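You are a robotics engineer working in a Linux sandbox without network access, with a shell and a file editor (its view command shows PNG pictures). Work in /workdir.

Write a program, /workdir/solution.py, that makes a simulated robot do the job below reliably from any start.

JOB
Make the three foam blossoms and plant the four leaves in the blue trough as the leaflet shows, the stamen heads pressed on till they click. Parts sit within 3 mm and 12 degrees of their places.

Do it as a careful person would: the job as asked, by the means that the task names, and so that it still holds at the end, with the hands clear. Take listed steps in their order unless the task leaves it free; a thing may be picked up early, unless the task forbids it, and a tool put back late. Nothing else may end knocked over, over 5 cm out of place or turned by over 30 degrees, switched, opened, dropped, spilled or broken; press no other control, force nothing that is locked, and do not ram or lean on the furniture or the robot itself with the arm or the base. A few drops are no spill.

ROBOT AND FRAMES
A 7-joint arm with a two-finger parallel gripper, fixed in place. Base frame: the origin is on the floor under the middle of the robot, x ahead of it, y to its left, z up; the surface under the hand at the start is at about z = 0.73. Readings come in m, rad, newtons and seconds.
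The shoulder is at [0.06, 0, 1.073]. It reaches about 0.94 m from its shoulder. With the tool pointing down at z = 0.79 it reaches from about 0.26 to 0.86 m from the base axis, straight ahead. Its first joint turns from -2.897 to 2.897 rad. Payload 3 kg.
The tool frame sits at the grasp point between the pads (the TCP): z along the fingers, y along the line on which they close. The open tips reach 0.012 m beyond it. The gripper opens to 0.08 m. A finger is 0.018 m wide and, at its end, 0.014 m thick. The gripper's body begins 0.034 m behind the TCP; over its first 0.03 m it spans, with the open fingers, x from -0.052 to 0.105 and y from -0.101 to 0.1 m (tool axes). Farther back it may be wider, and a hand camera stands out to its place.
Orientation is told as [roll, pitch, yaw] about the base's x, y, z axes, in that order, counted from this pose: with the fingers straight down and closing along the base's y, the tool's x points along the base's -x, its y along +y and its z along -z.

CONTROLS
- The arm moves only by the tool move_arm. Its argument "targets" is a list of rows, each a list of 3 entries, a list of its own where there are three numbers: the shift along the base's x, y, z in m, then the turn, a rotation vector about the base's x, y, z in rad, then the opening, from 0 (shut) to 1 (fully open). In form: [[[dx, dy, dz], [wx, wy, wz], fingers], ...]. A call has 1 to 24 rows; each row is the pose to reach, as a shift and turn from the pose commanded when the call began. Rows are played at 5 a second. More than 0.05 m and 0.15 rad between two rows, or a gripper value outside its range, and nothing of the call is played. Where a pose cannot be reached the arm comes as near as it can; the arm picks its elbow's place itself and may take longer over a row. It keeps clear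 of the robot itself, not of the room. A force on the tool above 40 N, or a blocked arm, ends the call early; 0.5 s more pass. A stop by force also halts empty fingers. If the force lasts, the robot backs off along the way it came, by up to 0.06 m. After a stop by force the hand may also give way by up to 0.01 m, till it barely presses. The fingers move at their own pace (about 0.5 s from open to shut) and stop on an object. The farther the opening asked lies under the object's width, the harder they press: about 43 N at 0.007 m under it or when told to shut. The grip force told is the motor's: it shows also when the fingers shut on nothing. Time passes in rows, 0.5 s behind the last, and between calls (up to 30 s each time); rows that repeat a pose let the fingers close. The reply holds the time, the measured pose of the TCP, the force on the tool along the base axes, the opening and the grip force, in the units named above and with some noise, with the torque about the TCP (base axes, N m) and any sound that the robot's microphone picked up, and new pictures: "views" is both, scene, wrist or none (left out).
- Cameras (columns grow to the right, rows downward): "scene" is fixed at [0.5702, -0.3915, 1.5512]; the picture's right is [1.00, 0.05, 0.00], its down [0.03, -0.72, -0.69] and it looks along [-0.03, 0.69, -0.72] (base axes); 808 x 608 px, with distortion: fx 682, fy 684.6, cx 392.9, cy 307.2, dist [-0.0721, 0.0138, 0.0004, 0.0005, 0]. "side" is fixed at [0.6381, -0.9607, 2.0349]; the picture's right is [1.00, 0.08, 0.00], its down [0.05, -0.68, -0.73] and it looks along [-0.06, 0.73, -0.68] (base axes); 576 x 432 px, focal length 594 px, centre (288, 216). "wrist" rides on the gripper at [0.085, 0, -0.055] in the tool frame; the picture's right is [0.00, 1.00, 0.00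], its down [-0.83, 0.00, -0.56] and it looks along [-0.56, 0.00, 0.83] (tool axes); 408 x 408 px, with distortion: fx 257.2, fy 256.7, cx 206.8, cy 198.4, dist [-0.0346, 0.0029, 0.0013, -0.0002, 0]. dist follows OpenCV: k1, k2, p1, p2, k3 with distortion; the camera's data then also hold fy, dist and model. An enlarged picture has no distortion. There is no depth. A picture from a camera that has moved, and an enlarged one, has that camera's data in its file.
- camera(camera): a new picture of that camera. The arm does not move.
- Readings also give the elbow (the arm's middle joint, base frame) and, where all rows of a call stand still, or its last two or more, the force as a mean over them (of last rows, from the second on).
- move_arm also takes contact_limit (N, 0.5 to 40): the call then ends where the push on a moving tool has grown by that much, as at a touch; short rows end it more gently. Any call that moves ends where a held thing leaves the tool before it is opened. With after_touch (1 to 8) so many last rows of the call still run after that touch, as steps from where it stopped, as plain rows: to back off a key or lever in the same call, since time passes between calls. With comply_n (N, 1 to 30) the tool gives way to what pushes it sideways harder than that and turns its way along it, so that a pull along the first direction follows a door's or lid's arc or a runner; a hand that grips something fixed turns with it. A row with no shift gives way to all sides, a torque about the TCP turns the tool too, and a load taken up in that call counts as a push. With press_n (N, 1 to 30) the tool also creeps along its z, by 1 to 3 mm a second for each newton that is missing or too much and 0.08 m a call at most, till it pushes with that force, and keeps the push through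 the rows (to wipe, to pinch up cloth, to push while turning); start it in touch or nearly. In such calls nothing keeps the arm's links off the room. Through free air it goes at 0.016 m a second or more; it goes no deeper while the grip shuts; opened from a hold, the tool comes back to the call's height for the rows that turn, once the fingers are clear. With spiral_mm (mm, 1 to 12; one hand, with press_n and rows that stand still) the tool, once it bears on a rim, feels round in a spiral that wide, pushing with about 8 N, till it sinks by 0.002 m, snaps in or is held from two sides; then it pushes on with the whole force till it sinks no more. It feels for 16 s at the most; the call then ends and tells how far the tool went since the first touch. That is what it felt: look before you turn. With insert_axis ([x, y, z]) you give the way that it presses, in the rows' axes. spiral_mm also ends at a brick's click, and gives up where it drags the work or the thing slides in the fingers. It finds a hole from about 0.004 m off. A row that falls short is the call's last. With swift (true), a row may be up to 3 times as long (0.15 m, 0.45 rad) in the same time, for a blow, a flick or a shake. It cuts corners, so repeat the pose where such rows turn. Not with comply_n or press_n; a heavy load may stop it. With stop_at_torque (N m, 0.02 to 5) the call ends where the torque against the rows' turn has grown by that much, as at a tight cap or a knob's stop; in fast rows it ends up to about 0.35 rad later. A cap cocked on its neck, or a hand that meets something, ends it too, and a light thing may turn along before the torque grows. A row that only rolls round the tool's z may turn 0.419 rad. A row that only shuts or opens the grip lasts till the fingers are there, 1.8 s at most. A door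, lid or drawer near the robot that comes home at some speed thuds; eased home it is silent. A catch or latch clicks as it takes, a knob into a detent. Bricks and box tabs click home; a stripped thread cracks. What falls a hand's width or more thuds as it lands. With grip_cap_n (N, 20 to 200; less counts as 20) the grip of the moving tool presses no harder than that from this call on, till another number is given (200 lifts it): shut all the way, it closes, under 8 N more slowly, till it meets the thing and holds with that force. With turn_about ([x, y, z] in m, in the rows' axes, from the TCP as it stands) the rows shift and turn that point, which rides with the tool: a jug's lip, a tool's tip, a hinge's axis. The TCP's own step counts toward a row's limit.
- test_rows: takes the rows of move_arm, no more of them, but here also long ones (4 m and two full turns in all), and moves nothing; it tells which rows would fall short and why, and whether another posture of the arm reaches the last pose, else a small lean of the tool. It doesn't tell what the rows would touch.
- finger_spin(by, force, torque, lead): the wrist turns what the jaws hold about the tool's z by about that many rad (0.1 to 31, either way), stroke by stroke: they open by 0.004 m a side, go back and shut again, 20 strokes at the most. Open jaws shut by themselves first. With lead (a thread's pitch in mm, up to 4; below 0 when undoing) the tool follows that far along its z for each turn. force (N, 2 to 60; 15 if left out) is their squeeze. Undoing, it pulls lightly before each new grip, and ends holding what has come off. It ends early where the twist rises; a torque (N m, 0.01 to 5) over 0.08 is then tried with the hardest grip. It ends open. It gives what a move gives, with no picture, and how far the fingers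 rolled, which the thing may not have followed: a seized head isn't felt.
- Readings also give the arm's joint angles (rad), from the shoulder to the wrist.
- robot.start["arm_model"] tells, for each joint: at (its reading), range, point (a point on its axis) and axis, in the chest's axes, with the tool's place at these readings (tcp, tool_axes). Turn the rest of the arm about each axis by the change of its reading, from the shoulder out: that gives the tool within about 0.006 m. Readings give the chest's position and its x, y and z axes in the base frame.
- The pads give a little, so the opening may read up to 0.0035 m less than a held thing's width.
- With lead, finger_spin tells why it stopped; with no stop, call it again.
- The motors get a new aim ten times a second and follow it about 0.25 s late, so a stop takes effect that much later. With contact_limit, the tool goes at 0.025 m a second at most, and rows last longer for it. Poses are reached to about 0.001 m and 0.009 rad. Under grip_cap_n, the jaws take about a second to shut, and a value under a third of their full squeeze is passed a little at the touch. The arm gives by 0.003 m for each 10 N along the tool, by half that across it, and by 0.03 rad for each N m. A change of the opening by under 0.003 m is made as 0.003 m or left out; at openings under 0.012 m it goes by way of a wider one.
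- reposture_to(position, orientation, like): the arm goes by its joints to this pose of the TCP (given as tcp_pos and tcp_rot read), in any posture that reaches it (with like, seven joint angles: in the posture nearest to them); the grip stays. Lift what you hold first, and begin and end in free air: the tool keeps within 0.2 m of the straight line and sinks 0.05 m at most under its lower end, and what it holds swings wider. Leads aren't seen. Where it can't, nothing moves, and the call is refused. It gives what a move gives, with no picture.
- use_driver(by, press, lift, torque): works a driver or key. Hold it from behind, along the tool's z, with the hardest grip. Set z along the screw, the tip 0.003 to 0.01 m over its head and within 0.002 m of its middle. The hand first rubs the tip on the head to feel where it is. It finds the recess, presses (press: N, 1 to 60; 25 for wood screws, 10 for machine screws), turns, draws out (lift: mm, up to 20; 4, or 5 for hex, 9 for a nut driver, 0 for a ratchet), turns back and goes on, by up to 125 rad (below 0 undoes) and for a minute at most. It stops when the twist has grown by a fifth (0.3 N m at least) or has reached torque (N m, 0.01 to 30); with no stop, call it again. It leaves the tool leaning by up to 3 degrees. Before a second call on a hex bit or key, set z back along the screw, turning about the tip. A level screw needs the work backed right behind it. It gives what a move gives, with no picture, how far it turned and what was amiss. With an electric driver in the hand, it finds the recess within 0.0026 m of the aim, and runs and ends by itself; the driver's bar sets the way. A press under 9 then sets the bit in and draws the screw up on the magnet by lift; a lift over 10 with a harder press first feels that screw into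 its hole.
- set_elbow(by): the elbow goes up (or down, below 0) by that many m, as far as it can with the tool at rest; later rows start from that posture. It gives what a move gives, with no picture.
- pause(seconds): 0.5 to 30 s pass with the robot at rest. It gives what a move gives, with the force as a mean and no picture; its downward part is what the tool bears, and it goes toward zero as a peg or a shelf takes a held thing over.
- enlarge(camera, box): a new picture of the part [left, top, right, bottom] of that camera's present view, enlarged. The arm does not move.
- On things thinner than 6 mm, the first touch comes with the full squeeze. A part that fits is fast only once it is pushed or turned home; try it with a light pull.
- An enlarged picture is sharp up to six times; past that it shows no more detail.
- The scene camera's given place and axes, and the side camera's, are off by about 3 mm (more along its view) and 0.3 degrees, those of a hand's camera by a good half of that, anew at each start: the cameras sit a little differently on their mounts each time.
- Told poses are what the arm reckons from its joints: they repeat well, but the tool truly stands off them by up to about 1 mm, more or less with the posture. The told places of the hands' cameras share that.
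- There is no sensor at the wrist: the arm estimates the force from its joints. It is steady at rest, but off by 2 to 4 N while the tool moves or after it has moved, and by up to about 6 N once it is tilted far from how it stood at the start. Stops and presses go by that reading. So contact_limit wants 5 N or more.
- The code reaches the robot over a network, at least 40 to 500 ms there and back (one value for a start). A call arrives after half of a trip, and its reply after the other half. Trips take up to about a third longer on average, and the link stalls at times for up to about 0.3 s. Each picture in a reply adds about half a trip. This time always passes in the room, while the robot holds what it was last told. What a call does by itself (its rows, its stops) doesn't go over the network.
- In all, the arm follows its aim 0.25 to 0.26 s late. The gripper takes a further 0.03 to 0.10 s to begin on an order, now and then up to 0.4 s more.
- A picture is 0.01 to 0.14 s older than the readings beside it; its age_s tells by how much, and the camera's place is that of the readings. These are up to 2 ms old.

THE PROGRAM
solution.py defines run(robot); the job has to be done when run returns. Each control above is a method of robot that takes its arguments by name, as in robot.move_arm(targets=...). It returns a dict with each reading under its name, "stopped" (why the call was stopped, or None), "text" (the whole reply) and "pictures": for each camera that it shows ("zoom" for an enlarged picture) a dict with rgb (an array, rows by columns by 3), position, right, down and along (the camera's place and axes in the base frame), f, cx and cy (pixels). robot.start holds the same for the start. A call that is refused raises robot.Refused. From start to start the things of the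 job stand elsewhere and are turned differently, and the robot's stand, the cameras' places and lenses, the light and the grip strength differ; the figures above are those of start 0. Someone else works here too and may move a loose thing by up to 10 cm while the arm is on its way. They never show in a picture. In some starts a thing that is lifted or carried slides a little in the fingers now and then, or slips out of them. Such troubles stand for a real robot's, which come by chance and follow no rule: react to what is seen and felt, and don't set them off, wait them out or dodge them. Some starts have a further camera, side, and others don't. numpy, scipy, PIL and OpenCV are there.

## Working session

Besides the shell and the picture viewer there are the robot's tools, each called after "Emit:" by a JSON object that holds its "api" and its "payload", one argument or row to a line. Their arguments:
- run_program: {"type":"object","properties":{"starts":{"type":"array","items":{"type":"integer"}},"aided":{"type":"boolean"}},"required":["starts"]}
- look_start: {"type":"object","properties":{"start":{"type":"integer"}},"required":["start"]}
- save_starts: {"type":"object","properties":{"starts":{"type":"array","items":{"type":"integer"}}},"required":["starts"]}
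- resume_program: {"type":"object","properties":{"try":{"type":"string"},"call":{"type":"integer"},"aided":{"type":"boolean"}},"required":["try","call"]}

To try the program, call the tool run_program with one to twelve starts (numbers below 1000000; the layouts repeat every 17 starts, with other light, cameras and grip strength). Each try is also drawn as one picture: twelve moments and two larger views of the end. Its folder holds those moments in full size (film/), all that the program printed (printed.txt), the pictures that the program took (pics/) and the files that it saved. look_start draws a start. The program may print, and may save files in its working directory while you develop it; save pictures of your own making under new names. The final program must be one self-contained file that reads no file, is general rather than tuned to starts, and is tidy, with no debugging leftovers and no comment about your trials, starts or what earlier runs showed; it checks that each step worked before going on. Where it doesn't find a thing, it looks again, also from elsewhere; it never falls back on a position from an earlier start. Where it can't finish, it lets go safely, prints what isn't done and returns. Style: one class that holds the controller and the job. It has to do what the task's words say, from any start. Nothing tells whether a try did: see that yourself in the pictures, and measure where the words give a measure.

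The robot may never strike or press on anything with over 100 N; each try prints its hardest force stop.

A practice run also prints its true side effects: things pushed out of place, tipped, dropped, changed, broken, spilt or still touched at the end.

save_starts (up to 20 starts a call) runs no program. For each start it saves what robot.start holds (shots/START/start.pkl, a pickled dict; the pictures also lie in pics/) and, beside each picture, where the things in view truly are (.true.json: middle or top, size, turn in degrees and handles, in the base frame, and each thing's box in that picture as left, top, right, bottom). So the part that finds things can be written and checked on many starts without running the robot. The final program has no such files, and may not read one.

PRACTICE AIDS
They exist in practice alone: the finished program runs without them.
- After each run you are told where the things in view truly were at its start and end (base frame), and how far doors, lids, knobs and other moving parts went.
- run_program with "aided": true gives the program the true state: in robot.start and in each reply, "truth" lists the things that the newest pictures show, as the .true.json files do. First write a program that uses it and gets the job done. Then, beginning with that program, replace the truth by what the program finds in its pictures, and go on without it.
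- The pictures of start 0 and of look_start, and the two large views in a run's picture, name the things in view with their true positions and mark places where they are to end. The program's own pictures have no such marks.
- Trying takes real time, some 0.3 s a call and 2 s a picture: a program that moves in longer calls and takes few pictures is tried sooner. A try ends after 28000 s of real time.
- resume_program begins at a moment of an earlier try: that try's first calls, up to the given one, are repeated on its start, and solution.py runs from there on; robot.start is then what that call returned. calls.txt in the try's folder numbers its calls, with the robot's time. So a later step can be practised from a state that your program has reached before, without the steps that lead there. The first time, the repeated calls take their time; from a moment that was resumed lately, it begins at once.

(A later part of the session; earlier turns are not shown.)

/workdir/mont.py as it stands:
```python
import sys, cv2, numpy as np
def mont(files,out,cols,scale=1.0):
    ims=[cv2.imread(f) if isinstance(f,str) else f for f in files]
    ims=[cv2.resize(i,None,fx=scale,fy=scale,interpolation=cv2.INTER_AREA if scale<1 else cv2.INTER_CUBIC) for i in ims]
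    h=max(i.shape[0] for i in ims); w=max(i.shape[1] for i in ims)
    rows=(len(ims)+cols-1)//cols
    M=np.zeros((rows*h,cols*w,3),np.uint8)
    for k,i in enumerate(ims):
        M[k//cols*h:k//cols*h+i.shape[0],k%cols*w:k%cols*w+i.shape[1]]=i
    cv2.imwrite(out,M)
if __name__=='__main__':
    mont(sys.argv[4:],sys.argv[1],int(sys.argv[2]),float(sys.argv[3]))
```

Emit:
{"api": "run_program", "payload": {
  "starts": [141,142,143,144,145,146,147,148,149,150,151,152]
}}

```text
start 141: the program ran to its end; ended at 1723 s after 1440 calls; force stops 0; side effects: none; picture: runs/067_start141/film.png
truly, at the start (base frame, m): calyx middle [0.203, 0.447, 0.742], turned 129.0 degrees; large petal layer middle [0.029, 0.647, 0.736], turned -130.0 degrees; medium petal layer middle [0.163, 0.511, 0.743], turned 158.0 degrees; small petal layer middle [0.536, 0.457, 0.744], turned -2.0 degrees; calyx middle [0.26, 0.424, 0.742], turned -160.0 degrees; large petal layer middle [0.217, 0.754, 0.742], turned -59.0 degrees; medium petal layer middle [0.215, 0.584, 0.743], turned -11.0 degrees; small petal layer middle [0.309, 0.356, 0.744], turned 113.0 degrees; calyx middle [0.275, 0.526, 0.742], turned -23.0 degrees; large petal layer middle [0.081, 0.717, 0.736], turned 119.0 degrees; medium petal layer middle [0.282, 0.652, 0.743], turned 14.0 degrees; small petal layer middle [0.386, 0.278, 0.744], turned -30.0 degrees; leaf pick middle [0.579, 0.006, 0.733], turned -118.0 degrees; leaf pick middle [0.531, 0.043, 0.754], turned -17.0 degrees; leaf pick middle [0.771, 0.253, 0.751], turned 19.0 degrees; leaf pick middle [0.76, 0.149, 0.745], turned 179.0 degrees
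truly, at the end (base frame, m): calyx middle [0.449, 0.423, 0.83], turned 100.0 degrees; large petal layer middle [0.516, 0.354, 0.824], turned 172.0 degrees; medium petal layer middle [0.517, 0.355, 0.832], turned 135.0 degrees; small petal layer middle [0.518, 0.354, 0.84], turned -45.0 degrees; calyx middle [0.382, 0.489, 0.812], turned 171.0 degrees; large petal layer middle [0.384, 0.488, 0.824], turned -45.0 degrees; medium petal layer middle [0.45, 0.421, 0.85], turned -80.0 degrees; small petal layer middle [0.383, 0.49, 0.84], turned 96.0 degrees; calyx middle [0.518, 0.353, 0.812], turned -44.0 degrees; large petal layer middle [0.45, 0.423, 0.842], turned 99.0 degrees; medium petal layer middle [0.384, 0.488, 0.832], turned -9.0 degrees; small petal layer middle [0.45, 0.421, 0.858], turned -45.0 degrees; leaf pick middle [0.359, 0.404, 0.779], turned -150.0 degrees; leaf pick middle [0.506, 0.271, 0.779], turned -81.0 degrees; leaf pick middle [0.432, 0.331, 0.779], turned -120.0 degrees; leaf pick middle [0.3, 0.479, 0.779], turned 168.0 degrees
All parts are in place.

start 142: the program ran to its end; ended at 2028 s after 1383 calls; force stops 0; side effects: none; picture: runs/067_start142/film.png
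truly, at the start (base frame, m): calyx middle [0.692, 0.428, 0.742], turned 99.0 degrees; large petal layer middle [0.261, 0.544, 0.742], turned -45.0 degrees; medium petal layer middle [0.404, 0.484, 0.743], turned -136.0 degrees; small petal layer middle [0.446, 0.408, 0.744], turned 121.0 degrees; calyx middle [0.48, 0.506, 0.742], turned 112.0 degrees; large petal layer middle [0.295, 0.621, 0.742], turned 20.0 degrees; medium petal layer middle [0.211, 0.474, 0.737], turned -130.0 degrees; small petal layer middle [0.522, 0.29, 0.744], turned 87.0 degrees; calyx middle [0.559, 0.54, 0.742], turned -118.0 degrees; large petal layer middle [0.408, 0.695, 0.742], turned -162.0 degrees; medium petal layer middle [0.435, 0.575, 0.743], turned 63.0 degrees; small petal layer middle [0.566, 0.226, 0.744], turned 23.0 degrees; leaf pick middle [0.603, 0.134, 0.751], turned -152.0 degrees; leaf pick middle [0.735, -0.037, 0.745], turned 16.0 degrees; leaf pick middle [0.83, 0.29, 0.751], turned -128.0 degrees; leaf pick middle [0.879, 0.276, 0.746], turned -105.0 degrees
truly, at the end (base frame, m): calyx middle [0.557, 0.453, 0.812], turned 171.0 degrees; large petal layer middle [0.626, 0.385, 0.842], turned -116.0 degrees; medium petal layer middle [0.558, 0.453, 0.832], turned -153.0 degrees; small petal layer middle [0.694, 0.321, 0.84], turned 97.0 degrees; calyx middle [0.693, 0.321, 0.812], turned 99.0 degrees; large petal layer middle [0.695, 0.319, 0.824], turned -44.0 degrees; medium petal layer middle [0.693, 0.32, 0.832], turned 136.0 degrees; small petal layer middle [0.559, 0.454, 0.84], turned 99.0 degrees; calyx middle [0.626, 0.385, 0.83], turned -117.0 degrees; large petal layer middle [0.558, 0.453, 0.824], turned 173.0 degrees; medium petal layer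 middle [0.627, 0.388, 0.85], turned 63.0 degrees; small petal layer middle [0.628, 0.387, 0.858], turned 27.0 degrees; leaf pick middle [0.682, 0.236, 0.779], turned -81.0 degrees; leaf pick middle [0.476, 0.441, 0.779], turned 172.0 degrees; leaf pick middle [0.535, 0.37, 0.779], turned -152.0 degrees; leaf pick middle [0.609, 0.296, 0.779], turned -120.0 degrees
All parts are in place.

start 143: the program ran to its end; ended at 1736 s after 1435 calls; force stops 0; side effects: none; picture: runs/067_start143/film.png
truly, at the start (base frame, m): calyx middle [0.366, 0.493, 0.742], turned -31.0 degrees; large petal layer middle [0.211, 0.775, 0.736], turned -78.0 degrees; medium petal layer middle [0.334, 0.385, 0.743], turned -9.0 degrees; small petal layer middle [0.586, 0.535, 0.744], turned -71.0 degrees; calyx middle [0.395, 0.599, 0.742], turned 114.0 degrees; large petal layer middle [0.198, 0.646, 0.742], turned -61.0 degrees; medium petal layer middle [0.25, 0.436, 0.737], turned 61.0 degrees; small petal layer middle [0.432, 0.36, 0.744], turned -2.0 degrees; calyx middle [0.456, 0.653, 0.742], turned -154.0 degrees; large petal layer middle [0.293, 0.623, 0.742], turned -61.0 degrees; medium petal layer middle [0.388, 0.687, 0.743], turned 14.0 degrees; small petal layer middle [0.495, 0.297, 0.744], turned 23.0 degrees; leaf pick middle [0.529, 0.128, 0.724], turned -101.0 degrees; leaf pick middle [0.621, 0.279, 0.748], turned -106.0 degrees; leaf pick middle [0.828, 0.29, 0.751], turned 83.0 degrees; leaf pick middle [0.775, 0.354, 0.739], turned -25.0 degrees
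truly, at the end (base frame, m): calyx middle [0.557, 0.456, 0.83], turned -42.0 degrees; large petal layer middle [0.622, 0.388, 0.824], turned -114.0 degrees; medium petal layer middle [0.557, 0.457, 0.85], turned -7.0 degrees; small petal layer middle [0.623, 0.388, 0.84], turned -115.0 degrees; calyx middle [0.488, 0.526, 0.812], turned 100.0 degrees; large petal layer middle [0.556, 0.456, 0.842], turned -117.0 degrees; medium petal layer middle [0.624, 0.39, 0.832], turned -10.0 degrees; small petal layer middle [0.489, 0.524, 0.84], turned -43.0 degrees; calyx middle [0.622, 0.388, 0.812], turned -117.0 degrees; large petal layer middle [0.488, 0.523, 0.824], turned -115.0 degrees; medium petal layer middle [0.49, 0.524, 0.832], turned -8.0 degrees; small petal layer middle [0.556, 0.457, 0.858], turned 27.0 degrees; leaf pick middle [0.405, 0.512, 0.779], turned 172.0 degrees; leaf pick middle [0.612, 0.306, 0.779], turned -81.0 degrees; leaf pick middle [0.465, 0.439, 0.779], turned -150.0 degrees; leaf pick middle [0.538, 0.366, 0.779], turned -120.0 degrees
All parts are in place.

start 144: the program ran to its end; ended at 1865 s after 1242 calls; force stops 0; side effects: none; picture: runs/067_start144/film.png
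truly, at the start (base frame, m): calyx middle [0.413, 0.521, 0.742], turned -43.0 degrees; large petal layer middle [0.139, 0.629, 0.736], turned 160.0 degrees; medium petal layer middle [0.227, 0.391, 0.738], turned 37.0 degrees; small petal layer middle [0.338, 0.378, 0.744], turned -28.0 degrees; calyx middle [0.372, 0.477, 0.742], turned -160.0 degrees; large petal layer middle [0.213, 0.571, 0.742], turned 77.0 degrees; medium petal layer middle [0.321, 0.549, 0.743], turned -11.0 degrees; small petal layer middle [0.437, 0.323, 0.744], turned 0.0 degrees; calyx middle [0.479, 0.579, 0.742], turned -9.0 degrees; large petal layer middle [0.311, 0.741, 0.741], turned -27.0 degrees; medium petal layer middle [0.388, 0.616, 0.743], turned 14.0 degrees; small petal layer middle [0.51, 0.225, 0.744], turned 151.0 degrees; leaf pick middle [0.764, -0.045, 0.745], turned 20.0 degrees; leaf pick middle [0.796, 0.264, 0.735], turned -118.0 degrees; leaf pick middle [0.647, 0.036, 0.751], turned -31.0 degrees; leaf pick middle [0.851, 0.195, 0.751], turned 15.0 degrees
truly, at the end (base frame, m): calyx middle [0.492, 0.454, 0.812], turned -46.0 degrees; large petal layer middle [0.623, 0.32, 0.824], turned 100.0 degrees; medium petal layer middle [0.363, 0.576, 0.743], turned -53.0 degrees; small petal layer middle [0.338, 0.378, 0.744], turned -28.0 degrees; calyx middle [0.556, 0.388, 0.83], turned 169.0 degrees; large petal layer middle [0.492, 0.457, 0.824], turned 27.0 degrees; medium petal layer middle [0.544, 0.38, 0.85], turned -82.0 degrees; small petal layer middle [0.437, 0.323, 0.744], turned 0.0 degrees; calyx middle [0.625, 0.32, 0.812], turned 24.0 degrees; large petal layer middle [0.558, 0.386, 0.844], turned -46.0 degrees; medium petal layer middle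 [0.492, 0.456, 0.832], turned -8.0 degrees; small petal layer middle [0.51, 0.225, 0.744], turned 151.0 degrees; leaf pick middle [0.408, 0.444, 0.779], turned 172.0 degrees; leaf pick middle [0.538, 0.297, 0.779], turned -121.0 degrees; leaf pick middle [0.61, 0.236, 0.779], turned -83.0 degrees; leaf pick middle [0.466, 0.371, 0.779], turned -151.0 degrees
Stopped: no large petal layer was found.
Not done: large petal layer of blossom 2, medium petal layer of blossom 2, medium petal layer of blossom 3, small petal layer of blossom 1, small petal layer of blossom 2, small petal layer of blossom 3, stamen head of blossom 1, stamen head of blossom 2, stamen head of blossom 3

start 145: the program ran to its end; ended at 1807 s after 1376 calls; force stops 0; side effects: none; picture: runs/067_start145/film.png
truly, at the start (base frame, m): calyx middle [0.383, 0.616, 0.742], turned 66.0 degrees; large petal layer middle [0.084, 0.58, 0.742], turned -45.0 degrees; medium petal layer middle [0.075, 0.475, 0.738], turned 39.0 degrees; small petal layer middle [0.41, 0.553, 0.744], turned 65.0 degrees; calyx middle [0.233, 0.429, 0.742], turned -154.0 degrees; large petal layer middle [0.018, 0.653, 0.736], turned 73.0 degrees; medium petal layer middle [0.215, 0.584, 0.743], turned -11.0 degrees; small petal layer middle [0.335, 0.355, 0.744], turned 41.0 degrees; calyx middle [0.534, 0.466, 0.742], turned -69.0 degrees; large petal layer middle [0.199, 0.754, 0.742], turned -61.0 degrees; medium petal layer middle [0.333, 0.7, 0.741], turned -118.0 degrees; small petal layer middle [0.389, 0.261, 0.744], turned 23.0 degrees; leaf pick middle [0.438, 0.15, 0.751], turned 179.0 degrees; leaf pick middle [0.696, 0.261, 0.751], turned -117.0 degrees; leaf pick middle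 [0.787, 0.197, 0.749], turned 40.0 degrees; leaf pick middle [0.7, 0.318, 0.746], turned -93.0 degrees
truly, at the end (base frame, m): large petal layer middle [0.383, 0.488, 0.824], turned -116.0 degrees; medium petal layer middle [0.519, 0.354, 0.832], turned -8.0 degrees; small petal layer middle [0.518, 0.355, 0.84], turned 27.0 degrees; calyx middle [0.516, 0.355, 0.812], turned 173.0 degrees; large petal layer middle [0.518, 0.355, 0.824], turned 28.0 degrees; medium petal layer middle [0.385, 0.489, 0.832], turned -9.0 degrees; small petal layer middle [0.384, 0.489, 0.84], turned 28.0 degrees; calyx middle [0.384, 0.488, 0.812], turned -45.0 degrees; large petal layer middle [0.45, 0.421, 0.842], turned -116.0 degrees; medium petal layer middle [0.449, 0.421, 0.85], turned -152.0 degrees; small petal layer middle [0.451, 0.422, 0.858], turned 29.0 degrees; leaf pick middle [0.507, 0.272, 0.779], turned -78.0 degrees; leaf pick middle [0.36, 0.404, 0.779], turned -150.0 degrees; leaf pick middle [0.3, 0.478, 0.779], turned 170.0 degrees; leaf pick middle [0.434, 0.33, 0.779], turned -117.0 degrees; stamen head middle [0.383, 0.489, 0.852], turned 133.0 degrees
All parts are in place.

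start 146: the program ran to its end; ended at 1691 s after 1334 calls; force stops 0; side effects: none; picture: runs/067_start146/film.png
truly, at the start (base frame, m): calyx middle [0.398, 0.467, 0.742], turned 60.0 degrees; large petal layer middle [0.239, 0.639, 0.742], turned 174.0 degrees; medium petal layer middle [0.332, 0.505, 0.743], turned -60.0 degrees; small petal layer middle [0.439, 0.423, 0.744], turned -27.0 degrees; calyx middle [0.58, 0.6, 0.742], turned -135.0 degrees; large petal layer middle [0.281, 0.723, 0.738], turned -147.0 degrees; medium petal layer middle [0.392, 0.619, 0.743], turned -11.0 degrees; small petal layer middle [0.512, 0.394, 0.744], turned 69.0 degrees; calyx middle [0.489, 0.614, 0.742], turned -116.0 degrees; large petal layer middle [0.325, 0.803, 0.736], turned 113.0 degrees; medium petal layer middle [0.459, 0.687, 0.743], turned 14.0 degrees; small petal layer middle [0.577, 0.349, 0.744], turned -8.0 degrees; leaf pick middle [0.635, 0.174, 0.736], turned -166.0 degrees; leaf pick middle [0.735, 0.014, 0.745], turned -55.0 degrees; leaf pick middle [0.836, 0.347, 0.751], turned -131.0 degrees; leaf pick middle [0.857, 0.309, 0.751], turned -133.0 degrees
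truly, at the end (base frame, m): calyx middle [0.695, 0.391, 0.812], turned 29.0 degrees; large petal layer middle [0.559, 0.524, 0.824], turned 173.0 degrees; medium petal layer middle [0.695, 0.389, 0.832], turned -81.0 degrees; small petal layer middle [0.695, 0.389, 0.84], turned -44.0 degrees; calyx middle [0.558, 0.524, 0.812], turned 171.0 degrees; large petal layer middle [0.625, 0.457, 0.842], turned 172.0 degrees; medium petal layer middle [0.627, 0.457, 0.85], turned -7.0 degrees; small petal layer middle [0.559, 0.525, 0.84], turned 98.0 degrees; calyx middle [0.626, 0.456, 0.83], turned -115.0 degrees; large petal layer middle [0.693, 0.391, 0.824], turned 98.0 degrees; medium petal layer middle [0.561, 0.524, 0.832], turned -8.0 degrees; small petal layer middle [0.627, 0.457, 0.858], turned 29.0 degrees; leaf pick middle [0.682, 0.307, 0.779], turned -81.0 degrees; leaf pick middle [0.476, 0.512, 0.779], turned 172.0 degrees; leaf pick middle [0.536, 0.439, 0.779], turned -150.0 degrees; leaf pick middle [0.61, 0.366, 0.779], turned -120.0 degrees
All parts are in place.

start 147: the program ran to its end; ended at 1798 s after 1469 calls; force stops 0; side effects: none; picture: runs/067_start147/film.png
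truly, at the start (base frame, m): calyx middle [0.284, 0.415, 0.742], turned -112.0 degrees; large petal layer middle [0.147, 0.574, 0.742], turned -67.0 degrees; medium petal layer middle [0.23, 0.454, 0.743], turned 56.0 degrees; small petal layer middle [0.352, 0.335, 0.744], turned -24.0 degrees; calyx middle [0.496, 0.552, 0.742], turned -82.0 degrees; large petal layer middle [0.257, 0.612, 0.742], turned -20.0 degrees; medium petal layer middle [0.34, 0.551, 0.743], turned 139.0 degrees; small petal layer middle [0.432, 0.289, 0.744], turned -2.0 degrees; calyx middle [0.561, 0.495, 0.742], turned 39.0 degrees; large petal layer middle [0.279, 0.73, 0.737], turned 133.0 degrees; medium petal layer middle [0.382, 0.686, 0.743], turned -63.0 degrees; small petal layer middle [0.495, 0.226, 0.744], turned 23.0 degrees; leaf pick middle [0.659, 0.054, 0.751], turned 71.0 degrees; leaf pick middle [0.663, -0.061, 0.745], turned -99.0 degrees; leaf pick middle [0.904, 0.24, 0.751], turned 92.0 degrees; leaf pick middle [0.828, 0.316, 0.745], turned 180.0 degrees
truly, at the end (base frame, m): calyx middle [0.622, 0.318, 0.812], turned -117.0 degrees; large petal layer middle [0.556, 0.385, 0.842], turned -114.0 degrees; medium petal layer middle [0.557, 0.386, 0.85], turned -9.0 degrees; small petal layer middle [0.624, 0.318, 0.84], turned -45.0 degrees; calyx middle [0.555, 0.385, 0.83], turned -112.0 degrees; large petal layer middle [0.625, 0.319, 0.824], turned -42.0 degrees; medium petal layer middle [0.487, 0.454, 0.832], turned 136.0 degrees; small petal layer middle [0.49, 0.454, 0.84], turned 27.0 degrees; calyx middle [0.49, 0.452, 0.812], turned -45.0 degrees; large petal layer middle [0.488, 0.455, 0.824], turned 101.0 degrees; medium petal layer middle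 [0.624, 0.318, 0.832], turned -82.0 degrees; small petal layer middle [0.557, 0.387, 0.858], turned 27.0 degrees; leaf pick middle [0.611, 0.236, 0.779], turned -82.0 degrees; leaf pick middle [0.405, 0.442, 0.779], turned 170.0 degrees; leaf pick middle [0.465, 0.368, 0.779], turned -150.0 degrees; leaf pick middle [0.538, 0.295, 0.779], turned -119.0 degrees
All parts are in place.

start 148: the program ran to its end; ended at 1541 s after 1238 calls; force stops 0; side effects: none; picture: runs/067_start148/film.png
truly, at the start (base frame, m): calyx middle [0.135, 0.528, 0.742], turned -45.0 degrees; large petal layer middle [0.009, 0.779, 0.736], turned -48.0 degrees; medium petal layer middle [0.036, 0.566, 0.743], turned 22.0 degrees; small petal layer middle [0.181, 0.567, 0.744], turned 112.0 degrees; calyx middle [0.391, 0.613, 0.742], turned -54.0 degrees; large petal layer middle [0.081, 0.718, 0.742], turned -20.0 degrees; medium petal layer middle [0.085, 0.471, 0.739], turned 90.0 degrees; small petal layer middle [0.238, 0.451, 0.744], turned 32.0 degrees; calyx middle [0.429, 0.573, 0.742], turned -148.0 degrees; large petal layer middle [-0.016, 0.66, 0.742], turned 3.0 degrees; medium petal layer middle [0.117, 0.613, 0.743], turned -137.0 degrees; small petal layer middle [0.335, 0.34, 0.744], turned 178.0 degrees; leaf pick middle [0.655, 0.333, 0.751], turned 123.0 degrees; leaf pick middle [0.414, 0.244, 0.743], turned 159.0 degrees; leaf pick middle [0.545, 0.381, 0.746], turned -91.0 degrees; leaf pick middle [0.634, 0.155, 0.745], turned -120.0 degrees
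truly, at the end (base frame, m): calyx middle [0.446, 0.424, 0.812], turned -114.0 degrees; large petal layer middle [0.379, 0.491, 0.842], turned -115.0 degrees; medium petal layer middle [0.447, 0.426, 0.832], turned -8.0 degrees; small petal layer middle [0.312, 0.56, 0.84], turned 101.0 degrees; calyx middle [0.311, 0.558, 0.812], turned -116.0 degrees; large petal layer middle [0.448, 0.425, 0.824], turned -42.0 degrees; medium petal layer middle [0.38, 0.493, 0.85], turned -9.0 degrees; small petal layer middle [0.38, 0.493, 0.858], turned 30.0 degrees; calyx middle [0.378, 0.491, 0.83], turned -117.0 degrees; large petal layer middle [0.313, 0.559, 0.824], turned -44.0 degrees; medium petal layer middle [0.311, 0.559, 0.832], turned -153.0 degrees; small petal layer middle [0.446, 0.426, 0.84], turned 166.0 degrees; leaf pick middle [0.229, 0.548, 0.779], turned 170.0 degrees; leaf pick middle [0.361, 0.402, 0.779], turned -121.0 degrees; leaf pick middle [0.434, 0.342, 0.779], turned -83.0 degrees; leaf pick middle [0.288, 0.474, 0.779], turned -150.0 degrees
All parts are in place.

start 149: the program ran to its end; ended at 1867 s after 1495 calls; force stops 0; side effects: none; picture: runs/067_start149/film.png
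truly, at the start (base frame, m): calyx middle [0.37, 0.434, 0.742], turned 55.0 degrees; large petal layer middle [0.351, 0.529, 0.742], turned -62.0 degrees; medium petal layer middle [0.388, 0.303, 0.738], turned -149.0 degrees; small petal layer middle [0.434, 0.372, 0.744], turned 3.0 degrees; calyx middle [0.542, 0.595, 0.742], turned -113.0 degrees; large petal layer middle [0.319, 0.64, 0.742], turned 105.0 degrees; medium petal layer middle [0.242, 0.447, 0.738], turned -142.0 degrees; small petal layer middle [0.514, 0.313, 0.744], turned 13.0 degrees; calyx middle [0.672, 0.436, 0.742], turned 73.0 degrees; large petal layer middle [0.351, 0.764, 0.736], turned 161.0 degrees; medium petal layer middle [0.464, 0.694, 0.743], turned 139.0 degrees; small petal layer middle [0.574, 0.232, 0.744], turned -88.0 degrees; leaf pick middle [0.875, 0.203, 0.751], turned -169.0 degrees; leaf pick middle [0.703, 0.181, 0.743], turned -18.0 degrees; leaf pick middle [0.633, 0.025, 0.745], turned -67.0 degrees; leaf pick middle [0.732, 0.055, 0.751], turned 159.0 degrees
truly, at the end (base frame, m): calyx middle [0.694, 0.32, 0.812], turned 28.0 degrees; large petal layer middle [0.691, 0.318, 0.824], turned -116.0 degrees; medium petal layer middle [0.557, 0.453, 0.832], turned -153.0 degrees; small petal layer middle [0.693, 0.319, 0.84], turned -44.0 degrees; calyx middle [0.625, 0.385, 0.83], turned -118.0 degrees; large petal layer middle [0.557, 0.456, 0.824], turned 101.0 degrees; medium petal layer middle [0.624, 0.387, 0.85], turned 136.0 degrees; small petal layer middle [0.559, 0.455, 0.84], turned 29.0 degrees; calyx middle [0.558, 0.456, 0.812], turned 100.0 degrees; large petal layer middle [0.623, 0.386, 0.842], turned 172.0 degrees; medium petal layer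 middle [0.693, 0.321, 0.832], turned 63.0 degrees; small petal layer middle [0.624, 0.386, 0.858], turned -117.0 degrees; leaf pick middle [0.534, 0.369, 0.779], turned -150.0 degrees; leaf pick middle [0.681, 0.236, 0.779], turned -78.0 degrees; leaf pick middle [0.607, 0.296, 0.779], turned -120.0 degrees; leaf pick middle [0.475, 0.443, 0.779], turned 171.0 degrees
All parts are in place.

start 150: the program ran to its end; ended at 1918 s after 1460 calls; force stops 0; side effects: none; picture: runs/067_start150/film.png
truly, at the start (base frame, m): calyx middle [0.395, 0.458, 0.742], turned 144.0 degrees; large petal layer middle [0.255, 0.557, 0.742], turned -66.0 degrees; medium petal layer middle [0.314, 0.383, 0.739], turned 44.0 degrees; small petal layer middle [0.403, 0.388, 0.744], turned -27.0 degrees; calyx middle [0.419, 0.541, 0.742], turned -86.0 degrees; large petal layer middle [0.293, 0.647, 0.742], turned -20.0 degrees; medium petal layer middle [0.439, 0.669, 0.743], turned 80.0 degrees; small petal layer middle [0.494, 0.329, 0.744], turned 34.0 degrees; calyx middle [0.652, 0.486, 0.742], turned 152.0 degrees; large petal layer middle [0.343, 0.728, 0.742], turned 89.0 degrees; medium petal layer middle [0.226, 0.459, 0.738], turned -107.0 degrees; small petal layer middle [0.531, 0.261, 0.744], turned 23.0 degrees; leaf pick middle [0.563, 0.093, 0.745], turned -145.0 degrees; leaf pick middle [0.689, 0.201, 0.758], turned -45.0 degrees; leaf pick middle [0.864, 0.245, 0.751], turned -123.0 degrees; leaf pick middle [0.845, 0.317, 0.741], turned 120.0 degrees
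truly, at the end (base frame, m): calyx middle [0.592, 0.423, 0.83], turned 91.0 degrees; large petal layer middle [0.524, 0.488, 0.824], turned -116.0 degrees; medium petal layer middle [0.593, 0.422, 0.85], turned -7.0 degrees; small petal layer middle [0.525, 0.489, 0.84], turned -44.0 degrees; calyx middle [0.657, 0.355, 0.812], turned 172.0 degrees; large petal layer middle [0.66, 0.353, 0.824], turned -44.0 degrees; medium petal layer middle [0.525, 0.49, 0.832], turned 66.0 degrees; small petal layer middle [0.592, 0.423, 0.858], turned 27.0 degrees; calyx middle [0.524, 0.491, 0.812], turned 96.0 degrees; large petal layer middle [0.593, 0.422, 0.842], turned 29.0 degrees; medium petal layer middle [0.658, 0.354, 0.832], turned -150.0 degrees; small petal layer middle [0.659, 0.355, 0.84], turned 28.0 degrees; leaf pick middle [0.648, 0.272, 0.779], turned -78.0 degrees; leaf pick middle [0.441, 0.476, 0.779], turned 173.0 degrees; leaf pick middle [0.501, 0.404, 0.779], turned -149.0 degrees; leaf pick middle [0.574, 0.331, 0.779], turned -120.0 degrees
All parts are in place.

start 151: the program ran to its end; ended at 2207 s after 1735 calls; force stops 0; side effects: none; picture: runs/067_start151/film.png
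truly, at the start (base frame, m): calyx middle [0.018, 0.606, 0.742], turned 171.0 degrees; large petal layer middle [-0.185, 0.478, 0.742], turned -163.0 degrees; medium petal layer middle [-0.162, 0.387, 0.738], turned 57.0 degrees; small petal layer middle [0.101, 0.488, 0.744], turned 59.0 degrees; calyx middle [0.008, 0.552, 0.742], turned 25.0 degrees; large petal layer middle [-0.209, 0.605, 0.739], turned -167.0 degrees; medium petal layer middle [0.047, 0.383, 0.737], turned -39.0 degrees; small petal layer middle [0.192, 0.489, 0.744], turned 47.0 degrees; calyx middle [0.126, 0.688, 0.742], turned -11.0 degrees; large petal layer middle [-0.189, 0.693, 0.742], turned 70.0 degrees; medium petal layer middle [-0.084, 0.714, 0.743], turned -106.0 degrees; small petal layer middle [0.27, 0.505, 0.744], turned 6.0 degrees; leaf pick middle [0.577, 0.434, 0.751], turned 71.0 degrees; leaf pick middle [0.502, 0.401, 0.746], turned 29.0 degrees; leaf pick middle [0.417, 0.658, 0.745], turned 40.0 degrees; leaf pick middle [0.574, 0.655, 0.751], turned 20.0 degrees
truly, at the end (base frame, m): calyx middle [0.221, 0.629, 0.83], turned 141.0 degrees; large petal layer middle [0.316, 0.622, 0.824], turned 141.0 degrees; medium petal layer middle [0.319, 0.621, 0.832], turned -37.0 degrees; small petal layer middle [0.128, 0.636, 0.84], turned 69.0 degrees; calyx middle [0.32, 0.621, 0.812], turned -4.0 degrees; large petal layer middle [0.127, 0.635, 0.824], turned 140.0 degrees; medium petal layer middle [0.224, 0.627, 0.85], turned -40.0 degrees; small petal layer middle [0.318, 0.62, 0.84], turned -76.0 degrees; calyx middle [0.129, 0.636, 0.812], turned 70.0 degrees; large petal layer middle [0.224, 0.629, 0.842], turned 70.0 degrees; medium petal layer middle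 [0.129, 0.633, 0.832], turned -105.0 degrees; small petal layer middle [0.223, 0.629, 0.858], turned 67.0 degrees; leaf pick middle [0.073, 0.571, 0.779], turned -147.0 degrees; leaf pick middle [0.269, 0.547, 0.779], turned -79.0 degrees; leaf pick middle [0.364, 0.551, 0.779], turned -40.0 degrees; leaf pick middle [0.166, 0.555, 0.779], turned -109.0 degrees
All parts are in place.

start 152: the program ran to its end; ended at 1457 s after 1175 calls; force stops 0; side effects: none; picture: runs/067_start152/film.png
truly, at the start (base frame, m): calyx middle [0.349, 0.468, 0.742], turned 81.0 degrees; large petal layer middle [0.2, 0.485, 0.742], turned 137.0 degrees; medium petal layer middle [0.326, 0.686, 0.743], turned -30.0 degrees; small petal layer middle [0.334, 0.355, 0.744], turned -162.0 degrees; calyx middle [0.401, 0.53, 0.742], turned 1.0 degrees; large petal layer middle [0.137, 0.53, 0.742], turned 140.0 degrees; medium petal layer middle [0.138, 0.417, 0.739], turned 89.0 degrees; small petal layer middle [0.416, 0.261, 0.744], turned 88.0 degrees; calyx middle [0.636, 0.335, 0.742], turned 102.0 degrees; large petal layer middle [0.171, 0.652, 0.736], turned 23.0 degrees; medium petal layer middle [0.405, 0.644, 0.738], turned -154.0 degrees; small petal layer middle [0.482, 0.217, 0.744], turned -94.0 degrees; leaf pick middle [0.544, 0.092, 0.743], turned 152.0 degrees; leaf pick middle [0.644, -0.044, 0.745], turned 163.0 degrees; leaf pick middle [0.676, 0.224, 0.743], turned 144.0 degrees; leaf pick middle [0.789, 0.198, 0.751], turned -11.0 degrees
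truly, at the end (base frame, m): calyx middle [0.518, 0.354, 0.83], turned 28.0 degrees; large petal layer middle [0.449, 0.422, 0.824], turned 100.0 degrees; medium petal layer middle [0.517, 0.352, 0.85], turned -80.0 degrees; small petal layer middle [0.447, 0.42, 0.84], turned 170.0 degrees; calyx middle [0.585, 0.284, 0.812], turned -45.0 degrees; large petal layer middle [0.515, 0.354, 0.842], turned 98.0 degrees; medium petal layer middle [0.585, 0.287, 0.832], turned -9.0 degrees; small petal layer middle [0.516, 0.354, 0.858], turned 102.0 degrees; calyx middle [0.447, 0.42, 0.812], turned 172.0 degrees; large petal layer middle [0.585, 0.286, 0.824], turned -44.0 degrees; medium petal layer middle [0.448, 0.419, 0.832], turned -153.0 degrees; small petal layer middle [0.583, 0.285, 0.84], turned -118.0 degrees; leaf pick middle [0.498, 0.262, 0.779], turned -120.0 degrees; leaf pick middle [0.366, 0.41, 0.779], turned 167.0 degrees; leaf pick middle [0.574, 0.203, 0.779], turned -77.0 degrees; leaf pick middle [0.426, 0.335, 0.779], turned -150.0 degrees
All parts are in place.
```

```bash
cd /workdir; cp solution.py solution_067.py; ls runs/067_start144 runs/067_start144/film; ls runs/067_start144/pics | wc -l; ls runs/067_start144/pics | tail -4; sed -n 900,904p runs/067_start144/calls.txt | cut -c1-220; grep -n -i "stop\|heard" runs/067_start144/calls.txt | cut -c1-160 | tail
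```

```text
runs/067_start144:
calls.txt
film
film.png
pics
printed.txt
solution.py

runs/067_start144/film:
00_0s.png
01_41s.png
02_89s.png
03_174s.png
04_277s.png
05_426s.png
06_621s.png
07_767s.png
08_946s.png
09_1226s.png
10_1508s.png
11_1865s.png
564
990_zoom.json
990_zoom.png
997_zoom.json
997_zoom.png
900 1313.8 s move_arm
901 1316.1 s move_arm
902 1317.9 s move_arm
903 1319.7 s move_arm
904 1321.0 s move_arm
```

View /workdir/runs/067_start144/film.png

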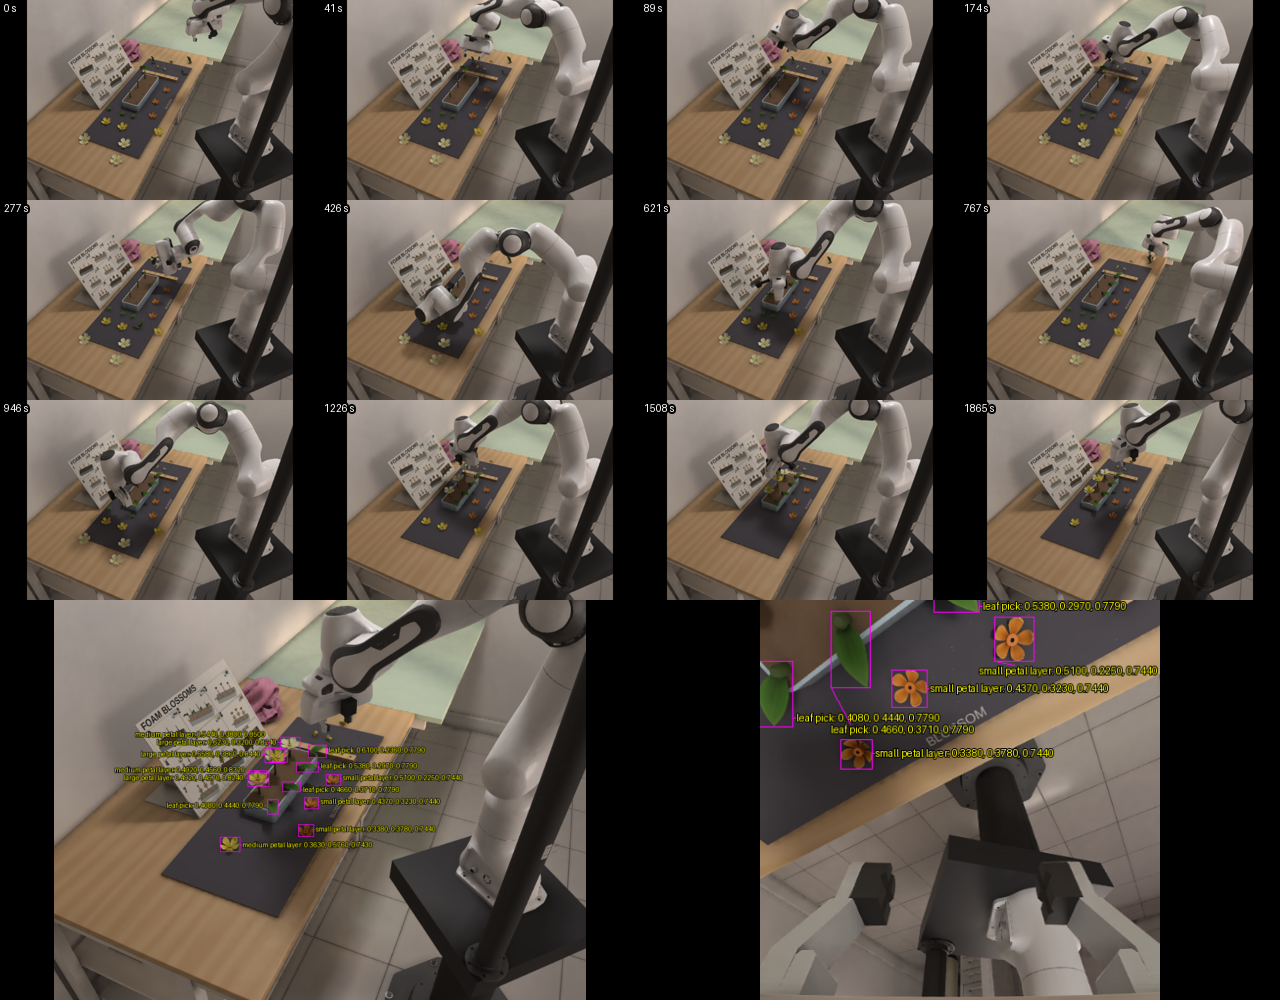

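```bash
cd /workdir && export OMP_NUM_THREADS=1 && python3 - <<'E'
import glob,re,cv2,os
from mont import mont
T={int(l.split()[0]):l.split()[1] for l in open('runs/067_start144/calls.txt') if l[0].isdigit() or l.split()[0].isdigit()}
F=sorted(glob.glob('runs/067_start144/pics/*.png'),key=lambda f:int(os.path.basename(f).split('_')[0]))
F=[f for f in F if int(os.path.basename(f).split('_')[0])>=930]
print(len(F),[os.path.basename(f)[:-4].replace('_zoom','z').replace('_wrist','w') for f in F])
ims=[]
for f in F[:54]:
    n=int(os.path.basename(f).split('_')[0]); im=cv2.resize(cv2.imread(f),(200,200),interpolation=cv2.INTER_AREA); cv2.putText(im,'%d %s'%(n,T.get(n,'')),(2,14),0,.5,(255,255,255),2); ims.append(im)
mont(ims,'/tmp/m.png',9)
E
```

```text
79 ['936z', '941z', '942z', '949z', '953z', '954z', '960z', '968z', '977z', '985z', '990z', '997z', '1003z', '1006z', '1012z', '1019z', '1022z', '1027z', '1031z', '1036z', '1037z', '1043z', '1044z', '1049z', '1052z', '1059z', '1069z', '1077z', '1082z', '1083z', '1088z', '1091z', '1096z', '1108z', '1113z', '1114z', '1119z', '1120z', '1123z', '1128z', '1131z', '1134z', '1139z', '1145z', '1148z', '1153z', '1159z', '1165z', '1170z', '1173z', '1176z', '1181z', '1187z', '1191z', '1197z', '1200z', '1203z', '1206z', '1209z', '1212z', '1215z', '1219z', '1223z', '1226z', '1230z', '1235z', '1241z', '1246z', '1251z', '1257z', '1263z', '1268z', '1271z', '1274z', '1280z', '1286z', '1291z', '1296z', '1304z']
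```

View /tmp/m.png

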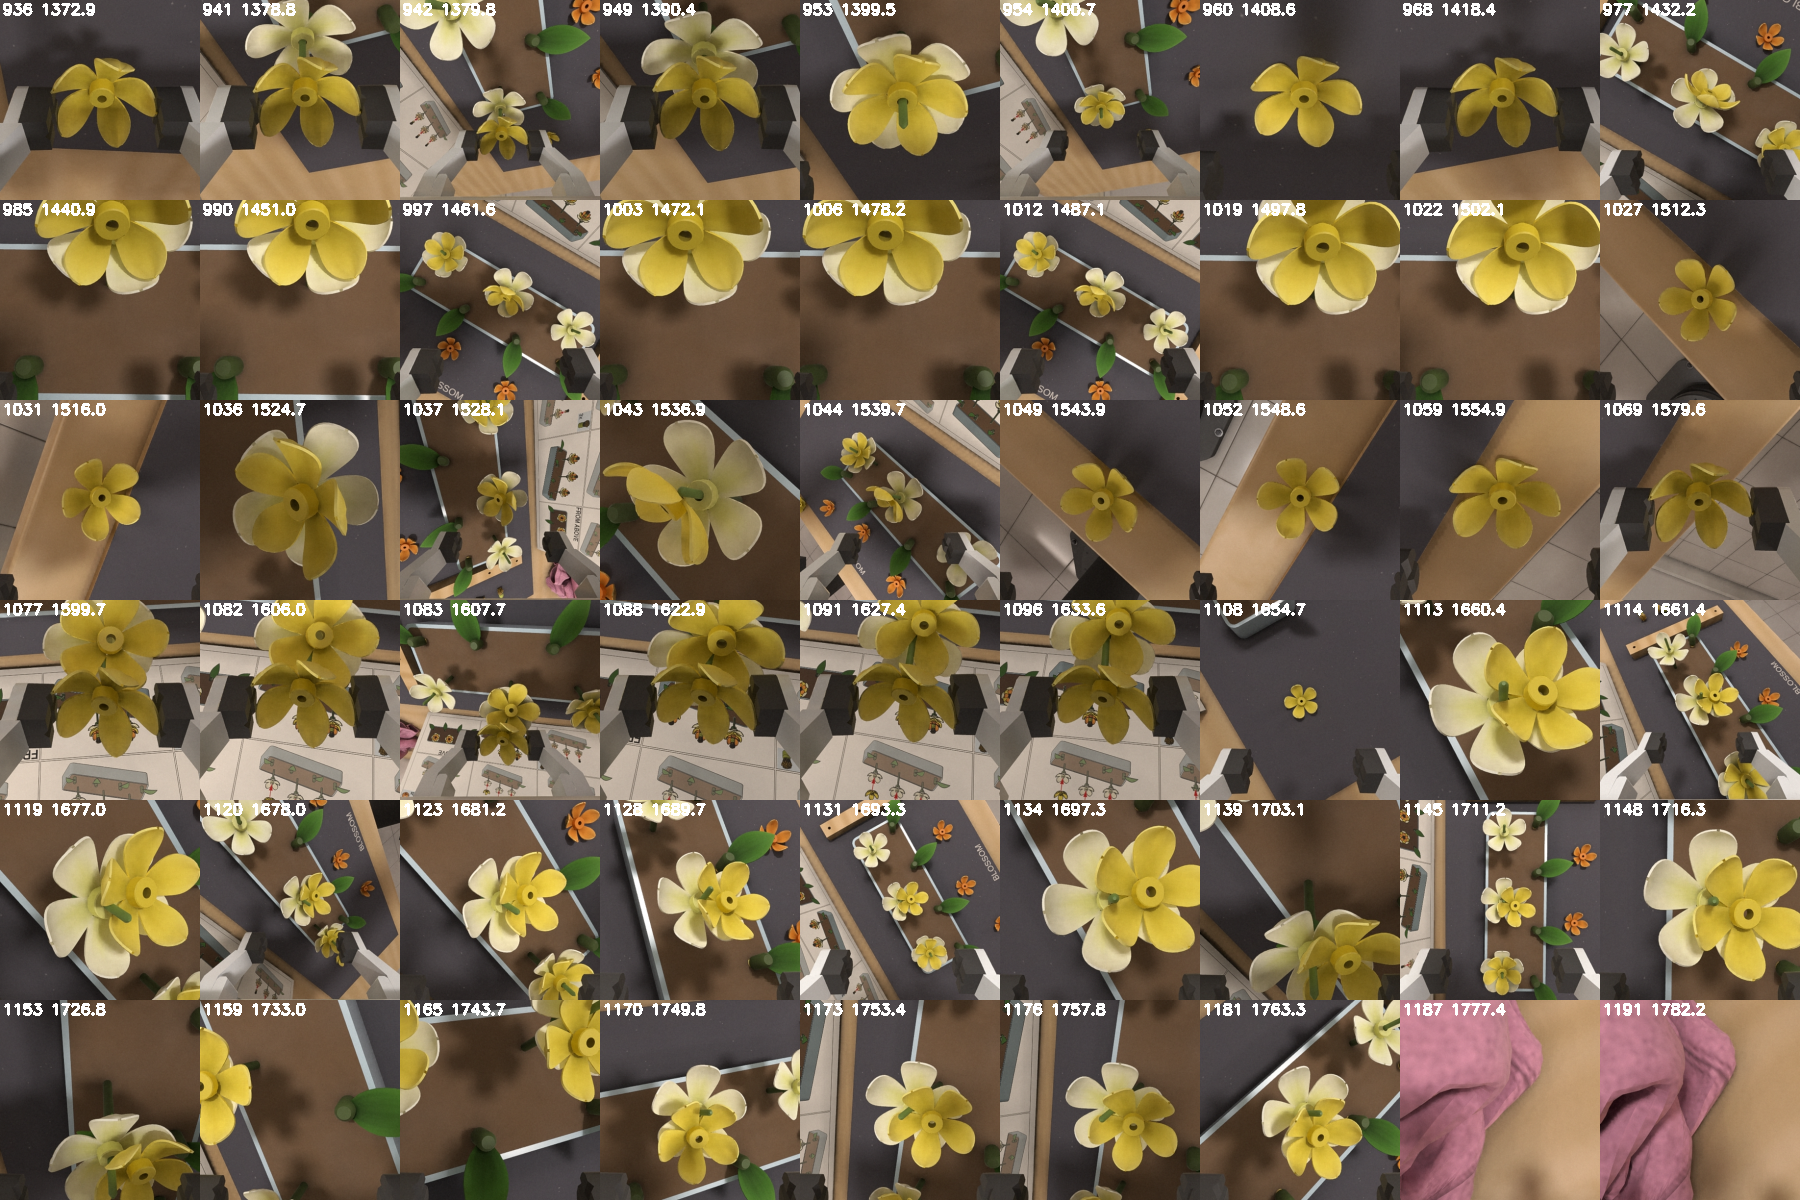

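```bash
cd /workdir && sed -n '/def snap/,$p' src/p_ctrl.py | sed -n '/def scan/,$p' | head -120; grep -n "def over_trough" -A6 src/*.py; grep -n "def sort_out" -A32 src/p_ctrl.py
```

```text
    def scan(self, point, radius=0.11):
        self.sort_out([self.look(point, 0.15, 0.27, slopes=(80, 90))], point, radius)

    def survey(self, scatter=0.0):
        """Looks over the whole work place for loose parts."""
        self.loose = []
        for x, y in SURVEY + self.random.normal(size=(len(SURVEY), 2)) * scatter:
            self.scan(np.array([x, y, -35]) * MM, 0)

    def search(self):
        """Looks everywhere again, from other places, and also round the stems."""
        self.survey(25)
        for collar in STEMS:
            self.inspect(apply(self.trough, np.array(collar) * MM))

    def inspect(self, point):
        """Finds anew, from two sides, what lies about the point."""
        views = []
        for _ in range(2):
            views.append(self.look(point, 0.06, 0.16, views))
        self.sort_out(views, point, 0.042)
        for slot in make_slots():
            if slot.kind == "head" and slot.name not in self.planted and slot.below.name in self.planted:
                centre = self.planted[slot.below.name].pose[:3, 3]
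                if np.linalg.norm(centre - point) < 0.05:
                    self.loose = merged(self.loose, heads_in_blossom(views, centre))
src/i_search.py:22:def over_trough(part):
src/i_search.py-23-    return box_gap(middle_of(part) * [1, 1, 0], TROUGH) <= 0
src/i_search.py-24-
src/i_search.py-25-
src/i_search.py-26-def lies_flat(part):
src/i_search.py-27-    point = part.pose[:3, 3]
src/i_search.py-28-    return (part.kind in LAYERS and part.sure and angle(part.pose[:3, 2], UP) < 6
328:    def sort_out(self, views, point, radius):
329-        """Replaces what was known of the loose parts about the point by what the views show."""
330-        self.loose = [part for part in self.loose if np.linalg.norm((middle_of(part) - point)[:2]) > radius]
331-        known = [make_part("stems", self.trough, True)] + self.others()
332-        self.loose = merged(self.loose, parts_in(views, known, self.random))
333-
334-    def scan(self, point, radius=0.11):
335-        self.sort_out([self.look(point, 0.15, 0.27, slopes=(80, 90))], point, radius)
336-
337-    def survey(self, scatter=0.0):
338-        """Looks over the whole work place for loose parts."""
339-        self.loose = []
340-        for x, y in SURVEY + self.random.normal(size=(len(SURVEY), 2)) * scatter:
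341-            self.scan(np.array([x, y, -35]) * MM, 0)
342-
343-    def search(self):
344-        """Looks everywhere again, from other places, and also round the stems."""
345-        self.survey(25)
346-        for collar in STEMS:
347-            self.inspect(apply(self.trough, np.array(collar) * MM))
348-
349-    def inspect(self, point):
350-        """Finds anew, from two sides, what lies about the point."""
351-        views = []
352-        for _ in range(2):
353-            views.append(self.look(point, 0.06, 0.16, views))
354-        self.sort_out(views, point, 0.042)
355-        for slot in make_slots():
356-            if slot.kind == "head" and slot.name not in self.planted and slot.below.name in self.planted:
357-                centre = self.planted[slot.below.name].pose[:3, 3]
358-                if np.linalg.norm(centre - point) < 0.05:
359-                    self.loose = merged(self.loose, heads_in_blossom(views, centre))
```

```bash
cd /workdir; sed -n '/    def snap/,/    def others/p' src/p_ctrl.py | head -75; sed -n '/^def parts_in/,/^def merged/p' src/i_search.py; grep -n "^STEMS\|^TROUGH" src/*.py; sed -n '/^def make_part/,/^def /p' src/i_search.py | head -12
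```

```text
    def snap(self, point, radius):
        """An enlarged picture of the hand camera, of so many metres round the point."""
        lens, size = self.lens, len(self.lens["rgb"])
        local = apply(inverse(self.tool @ self.camera), point)
        depth = max(local[2], 0.03)
        half = int(np.clip(radius / depth * lens["f"], size / 12, size / 2))
        u, v = np.clip(local[:2] / depth * lens["f"] + [lens["cx"], lens["cy"]], half, size - half).astype(int).tolist()
        reply = self.robot.enlarge(camera="wrist", box=[u - half, v - half, u + half, v + half])
        view = make_view(reply["pictures"]["zoom"])
        view.posture, view.opening, view.cast = self.posture, self.reply["grip_width"], self.cast
        return self.placed(view)

    def placed(self, view):
        """The view with the true places of the hand and its camera, and with what may stand in its way."""
        view.tool = self.true_pose(nudged(view.told, -self.bias) @ inverse(self.camera), view.posture)
        view.eye = view.tool @ self.camera @ self.mount
        view.screens = [(view.tool, np.concatenate([finger_boxes(view.opening), PALM[:1]])),
                        (self.trough, TROUGH[None]), (np.eye(4), RACK[None]), (SHEAR, self.leaflet[None])]
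        return view

    def others(self, part=None):
def parts_in(views, known, random):
    """The parts, other than the known ones, that the last view shows."""
    sights, parts = [make_sight(view, known) for view in views], []
    last = sights[-1]
    for _ in range(20):
        blobs = [(colour, blob) for colour in last.patches for blob in coloured_blobs(last, colour)]
        if not blobs:
            break
        colour, blob = max(blobs, key=lambda entry: entry[1].sum())
        part = max((explain(colour, blob, height, sights, random) for height in blob_heights(colour, blob, sights)),
                   key=lambda part: (part.sure, part.merit))
        parts.append(part)
        for sight in sights if part.sure else []:
            sight.left &= ~grown(silhouette(sight.view, MODELS[part.kind], part.pose), 2.5 * MM / sight.grain)
        if np.sum(last.left & blob) > 0.85 * blob.sum():
            last.left &= ~blob
    return parts


def bristly(view, point):
    """How finely patterned the picture is about each pixel, as the brush of a stamen head near the point would be."""
    scale, light = MM / grain_at(view, point), np.log(view.lab[..., 0] + 5)
    fine = np.abs(cv2.GaussianBlur(light, (0, 0), 0.25 * scale) - cv2.GaussianBlur(light, (0, 0), 0.7 * scale))
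    fine = cv2.morphologyEx(cv2.GaussianBlur(fine, (0, 0), 0.7 * scale), cv2.MORPH_OPEN, disc(3.5 * scale))
    return cv2.GaussianBlur(fine * (tints(view)[..., 1] < -0.3), (0, 0), 2 * scale)


def heads_in_blossom(views, centre):
    """The stamen head, if any, that lies in a blossom, where its pattern sets it off but not its colours."""
    spots = centre + np.mgrid[-32:33:2, -32:33:2, 0:35:2].reshape(3, -1).T * MM
    pattern = np.min([sample(bristly(view, centre), pixels(view, spots)) for view in views], 0)
    if pattern.max() < 0.05:
        return []
    poses = all_orientations("head")
    poses[:, :3, 3] = spots[pattern.argmax()] - poses[:, :3, 2] * 19 * MM
    fits = sorted((refine(MODELS["head"], T, views, (4, 2.5, 1.5, 0.8), shift=3, tilt=12) for T in poses),
                  key=lambda fit: -fit.fit)
    best = max((refine(MODELS["head"], fit.pose, views, FINE_REACHES[1:], shift=2, tilt=8) for fit in fits[:12]),
               key=lambda fit: fit.fit + np.mean([head_sense(fit.pose, view) for view in views]))
    return [make_part("head", best.pose, best.fit > 0.56, np.inf)]


def merged(old, new):
src/b_kit.py:8:STEMS = ((-95, 22, 30), (0, 22, 48), (95, 22, 30))
src/g_room.py:56:TROUGH_POINTS = np.concatenate([STEM_POINTS, top_edges(TROUGH, 5)])
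def make_part(kind, T, sure, merit=0.0):
    return Record(kind=kind, pose=T, sure=sure, merit=merit)


def part_points(part, T=None):
```

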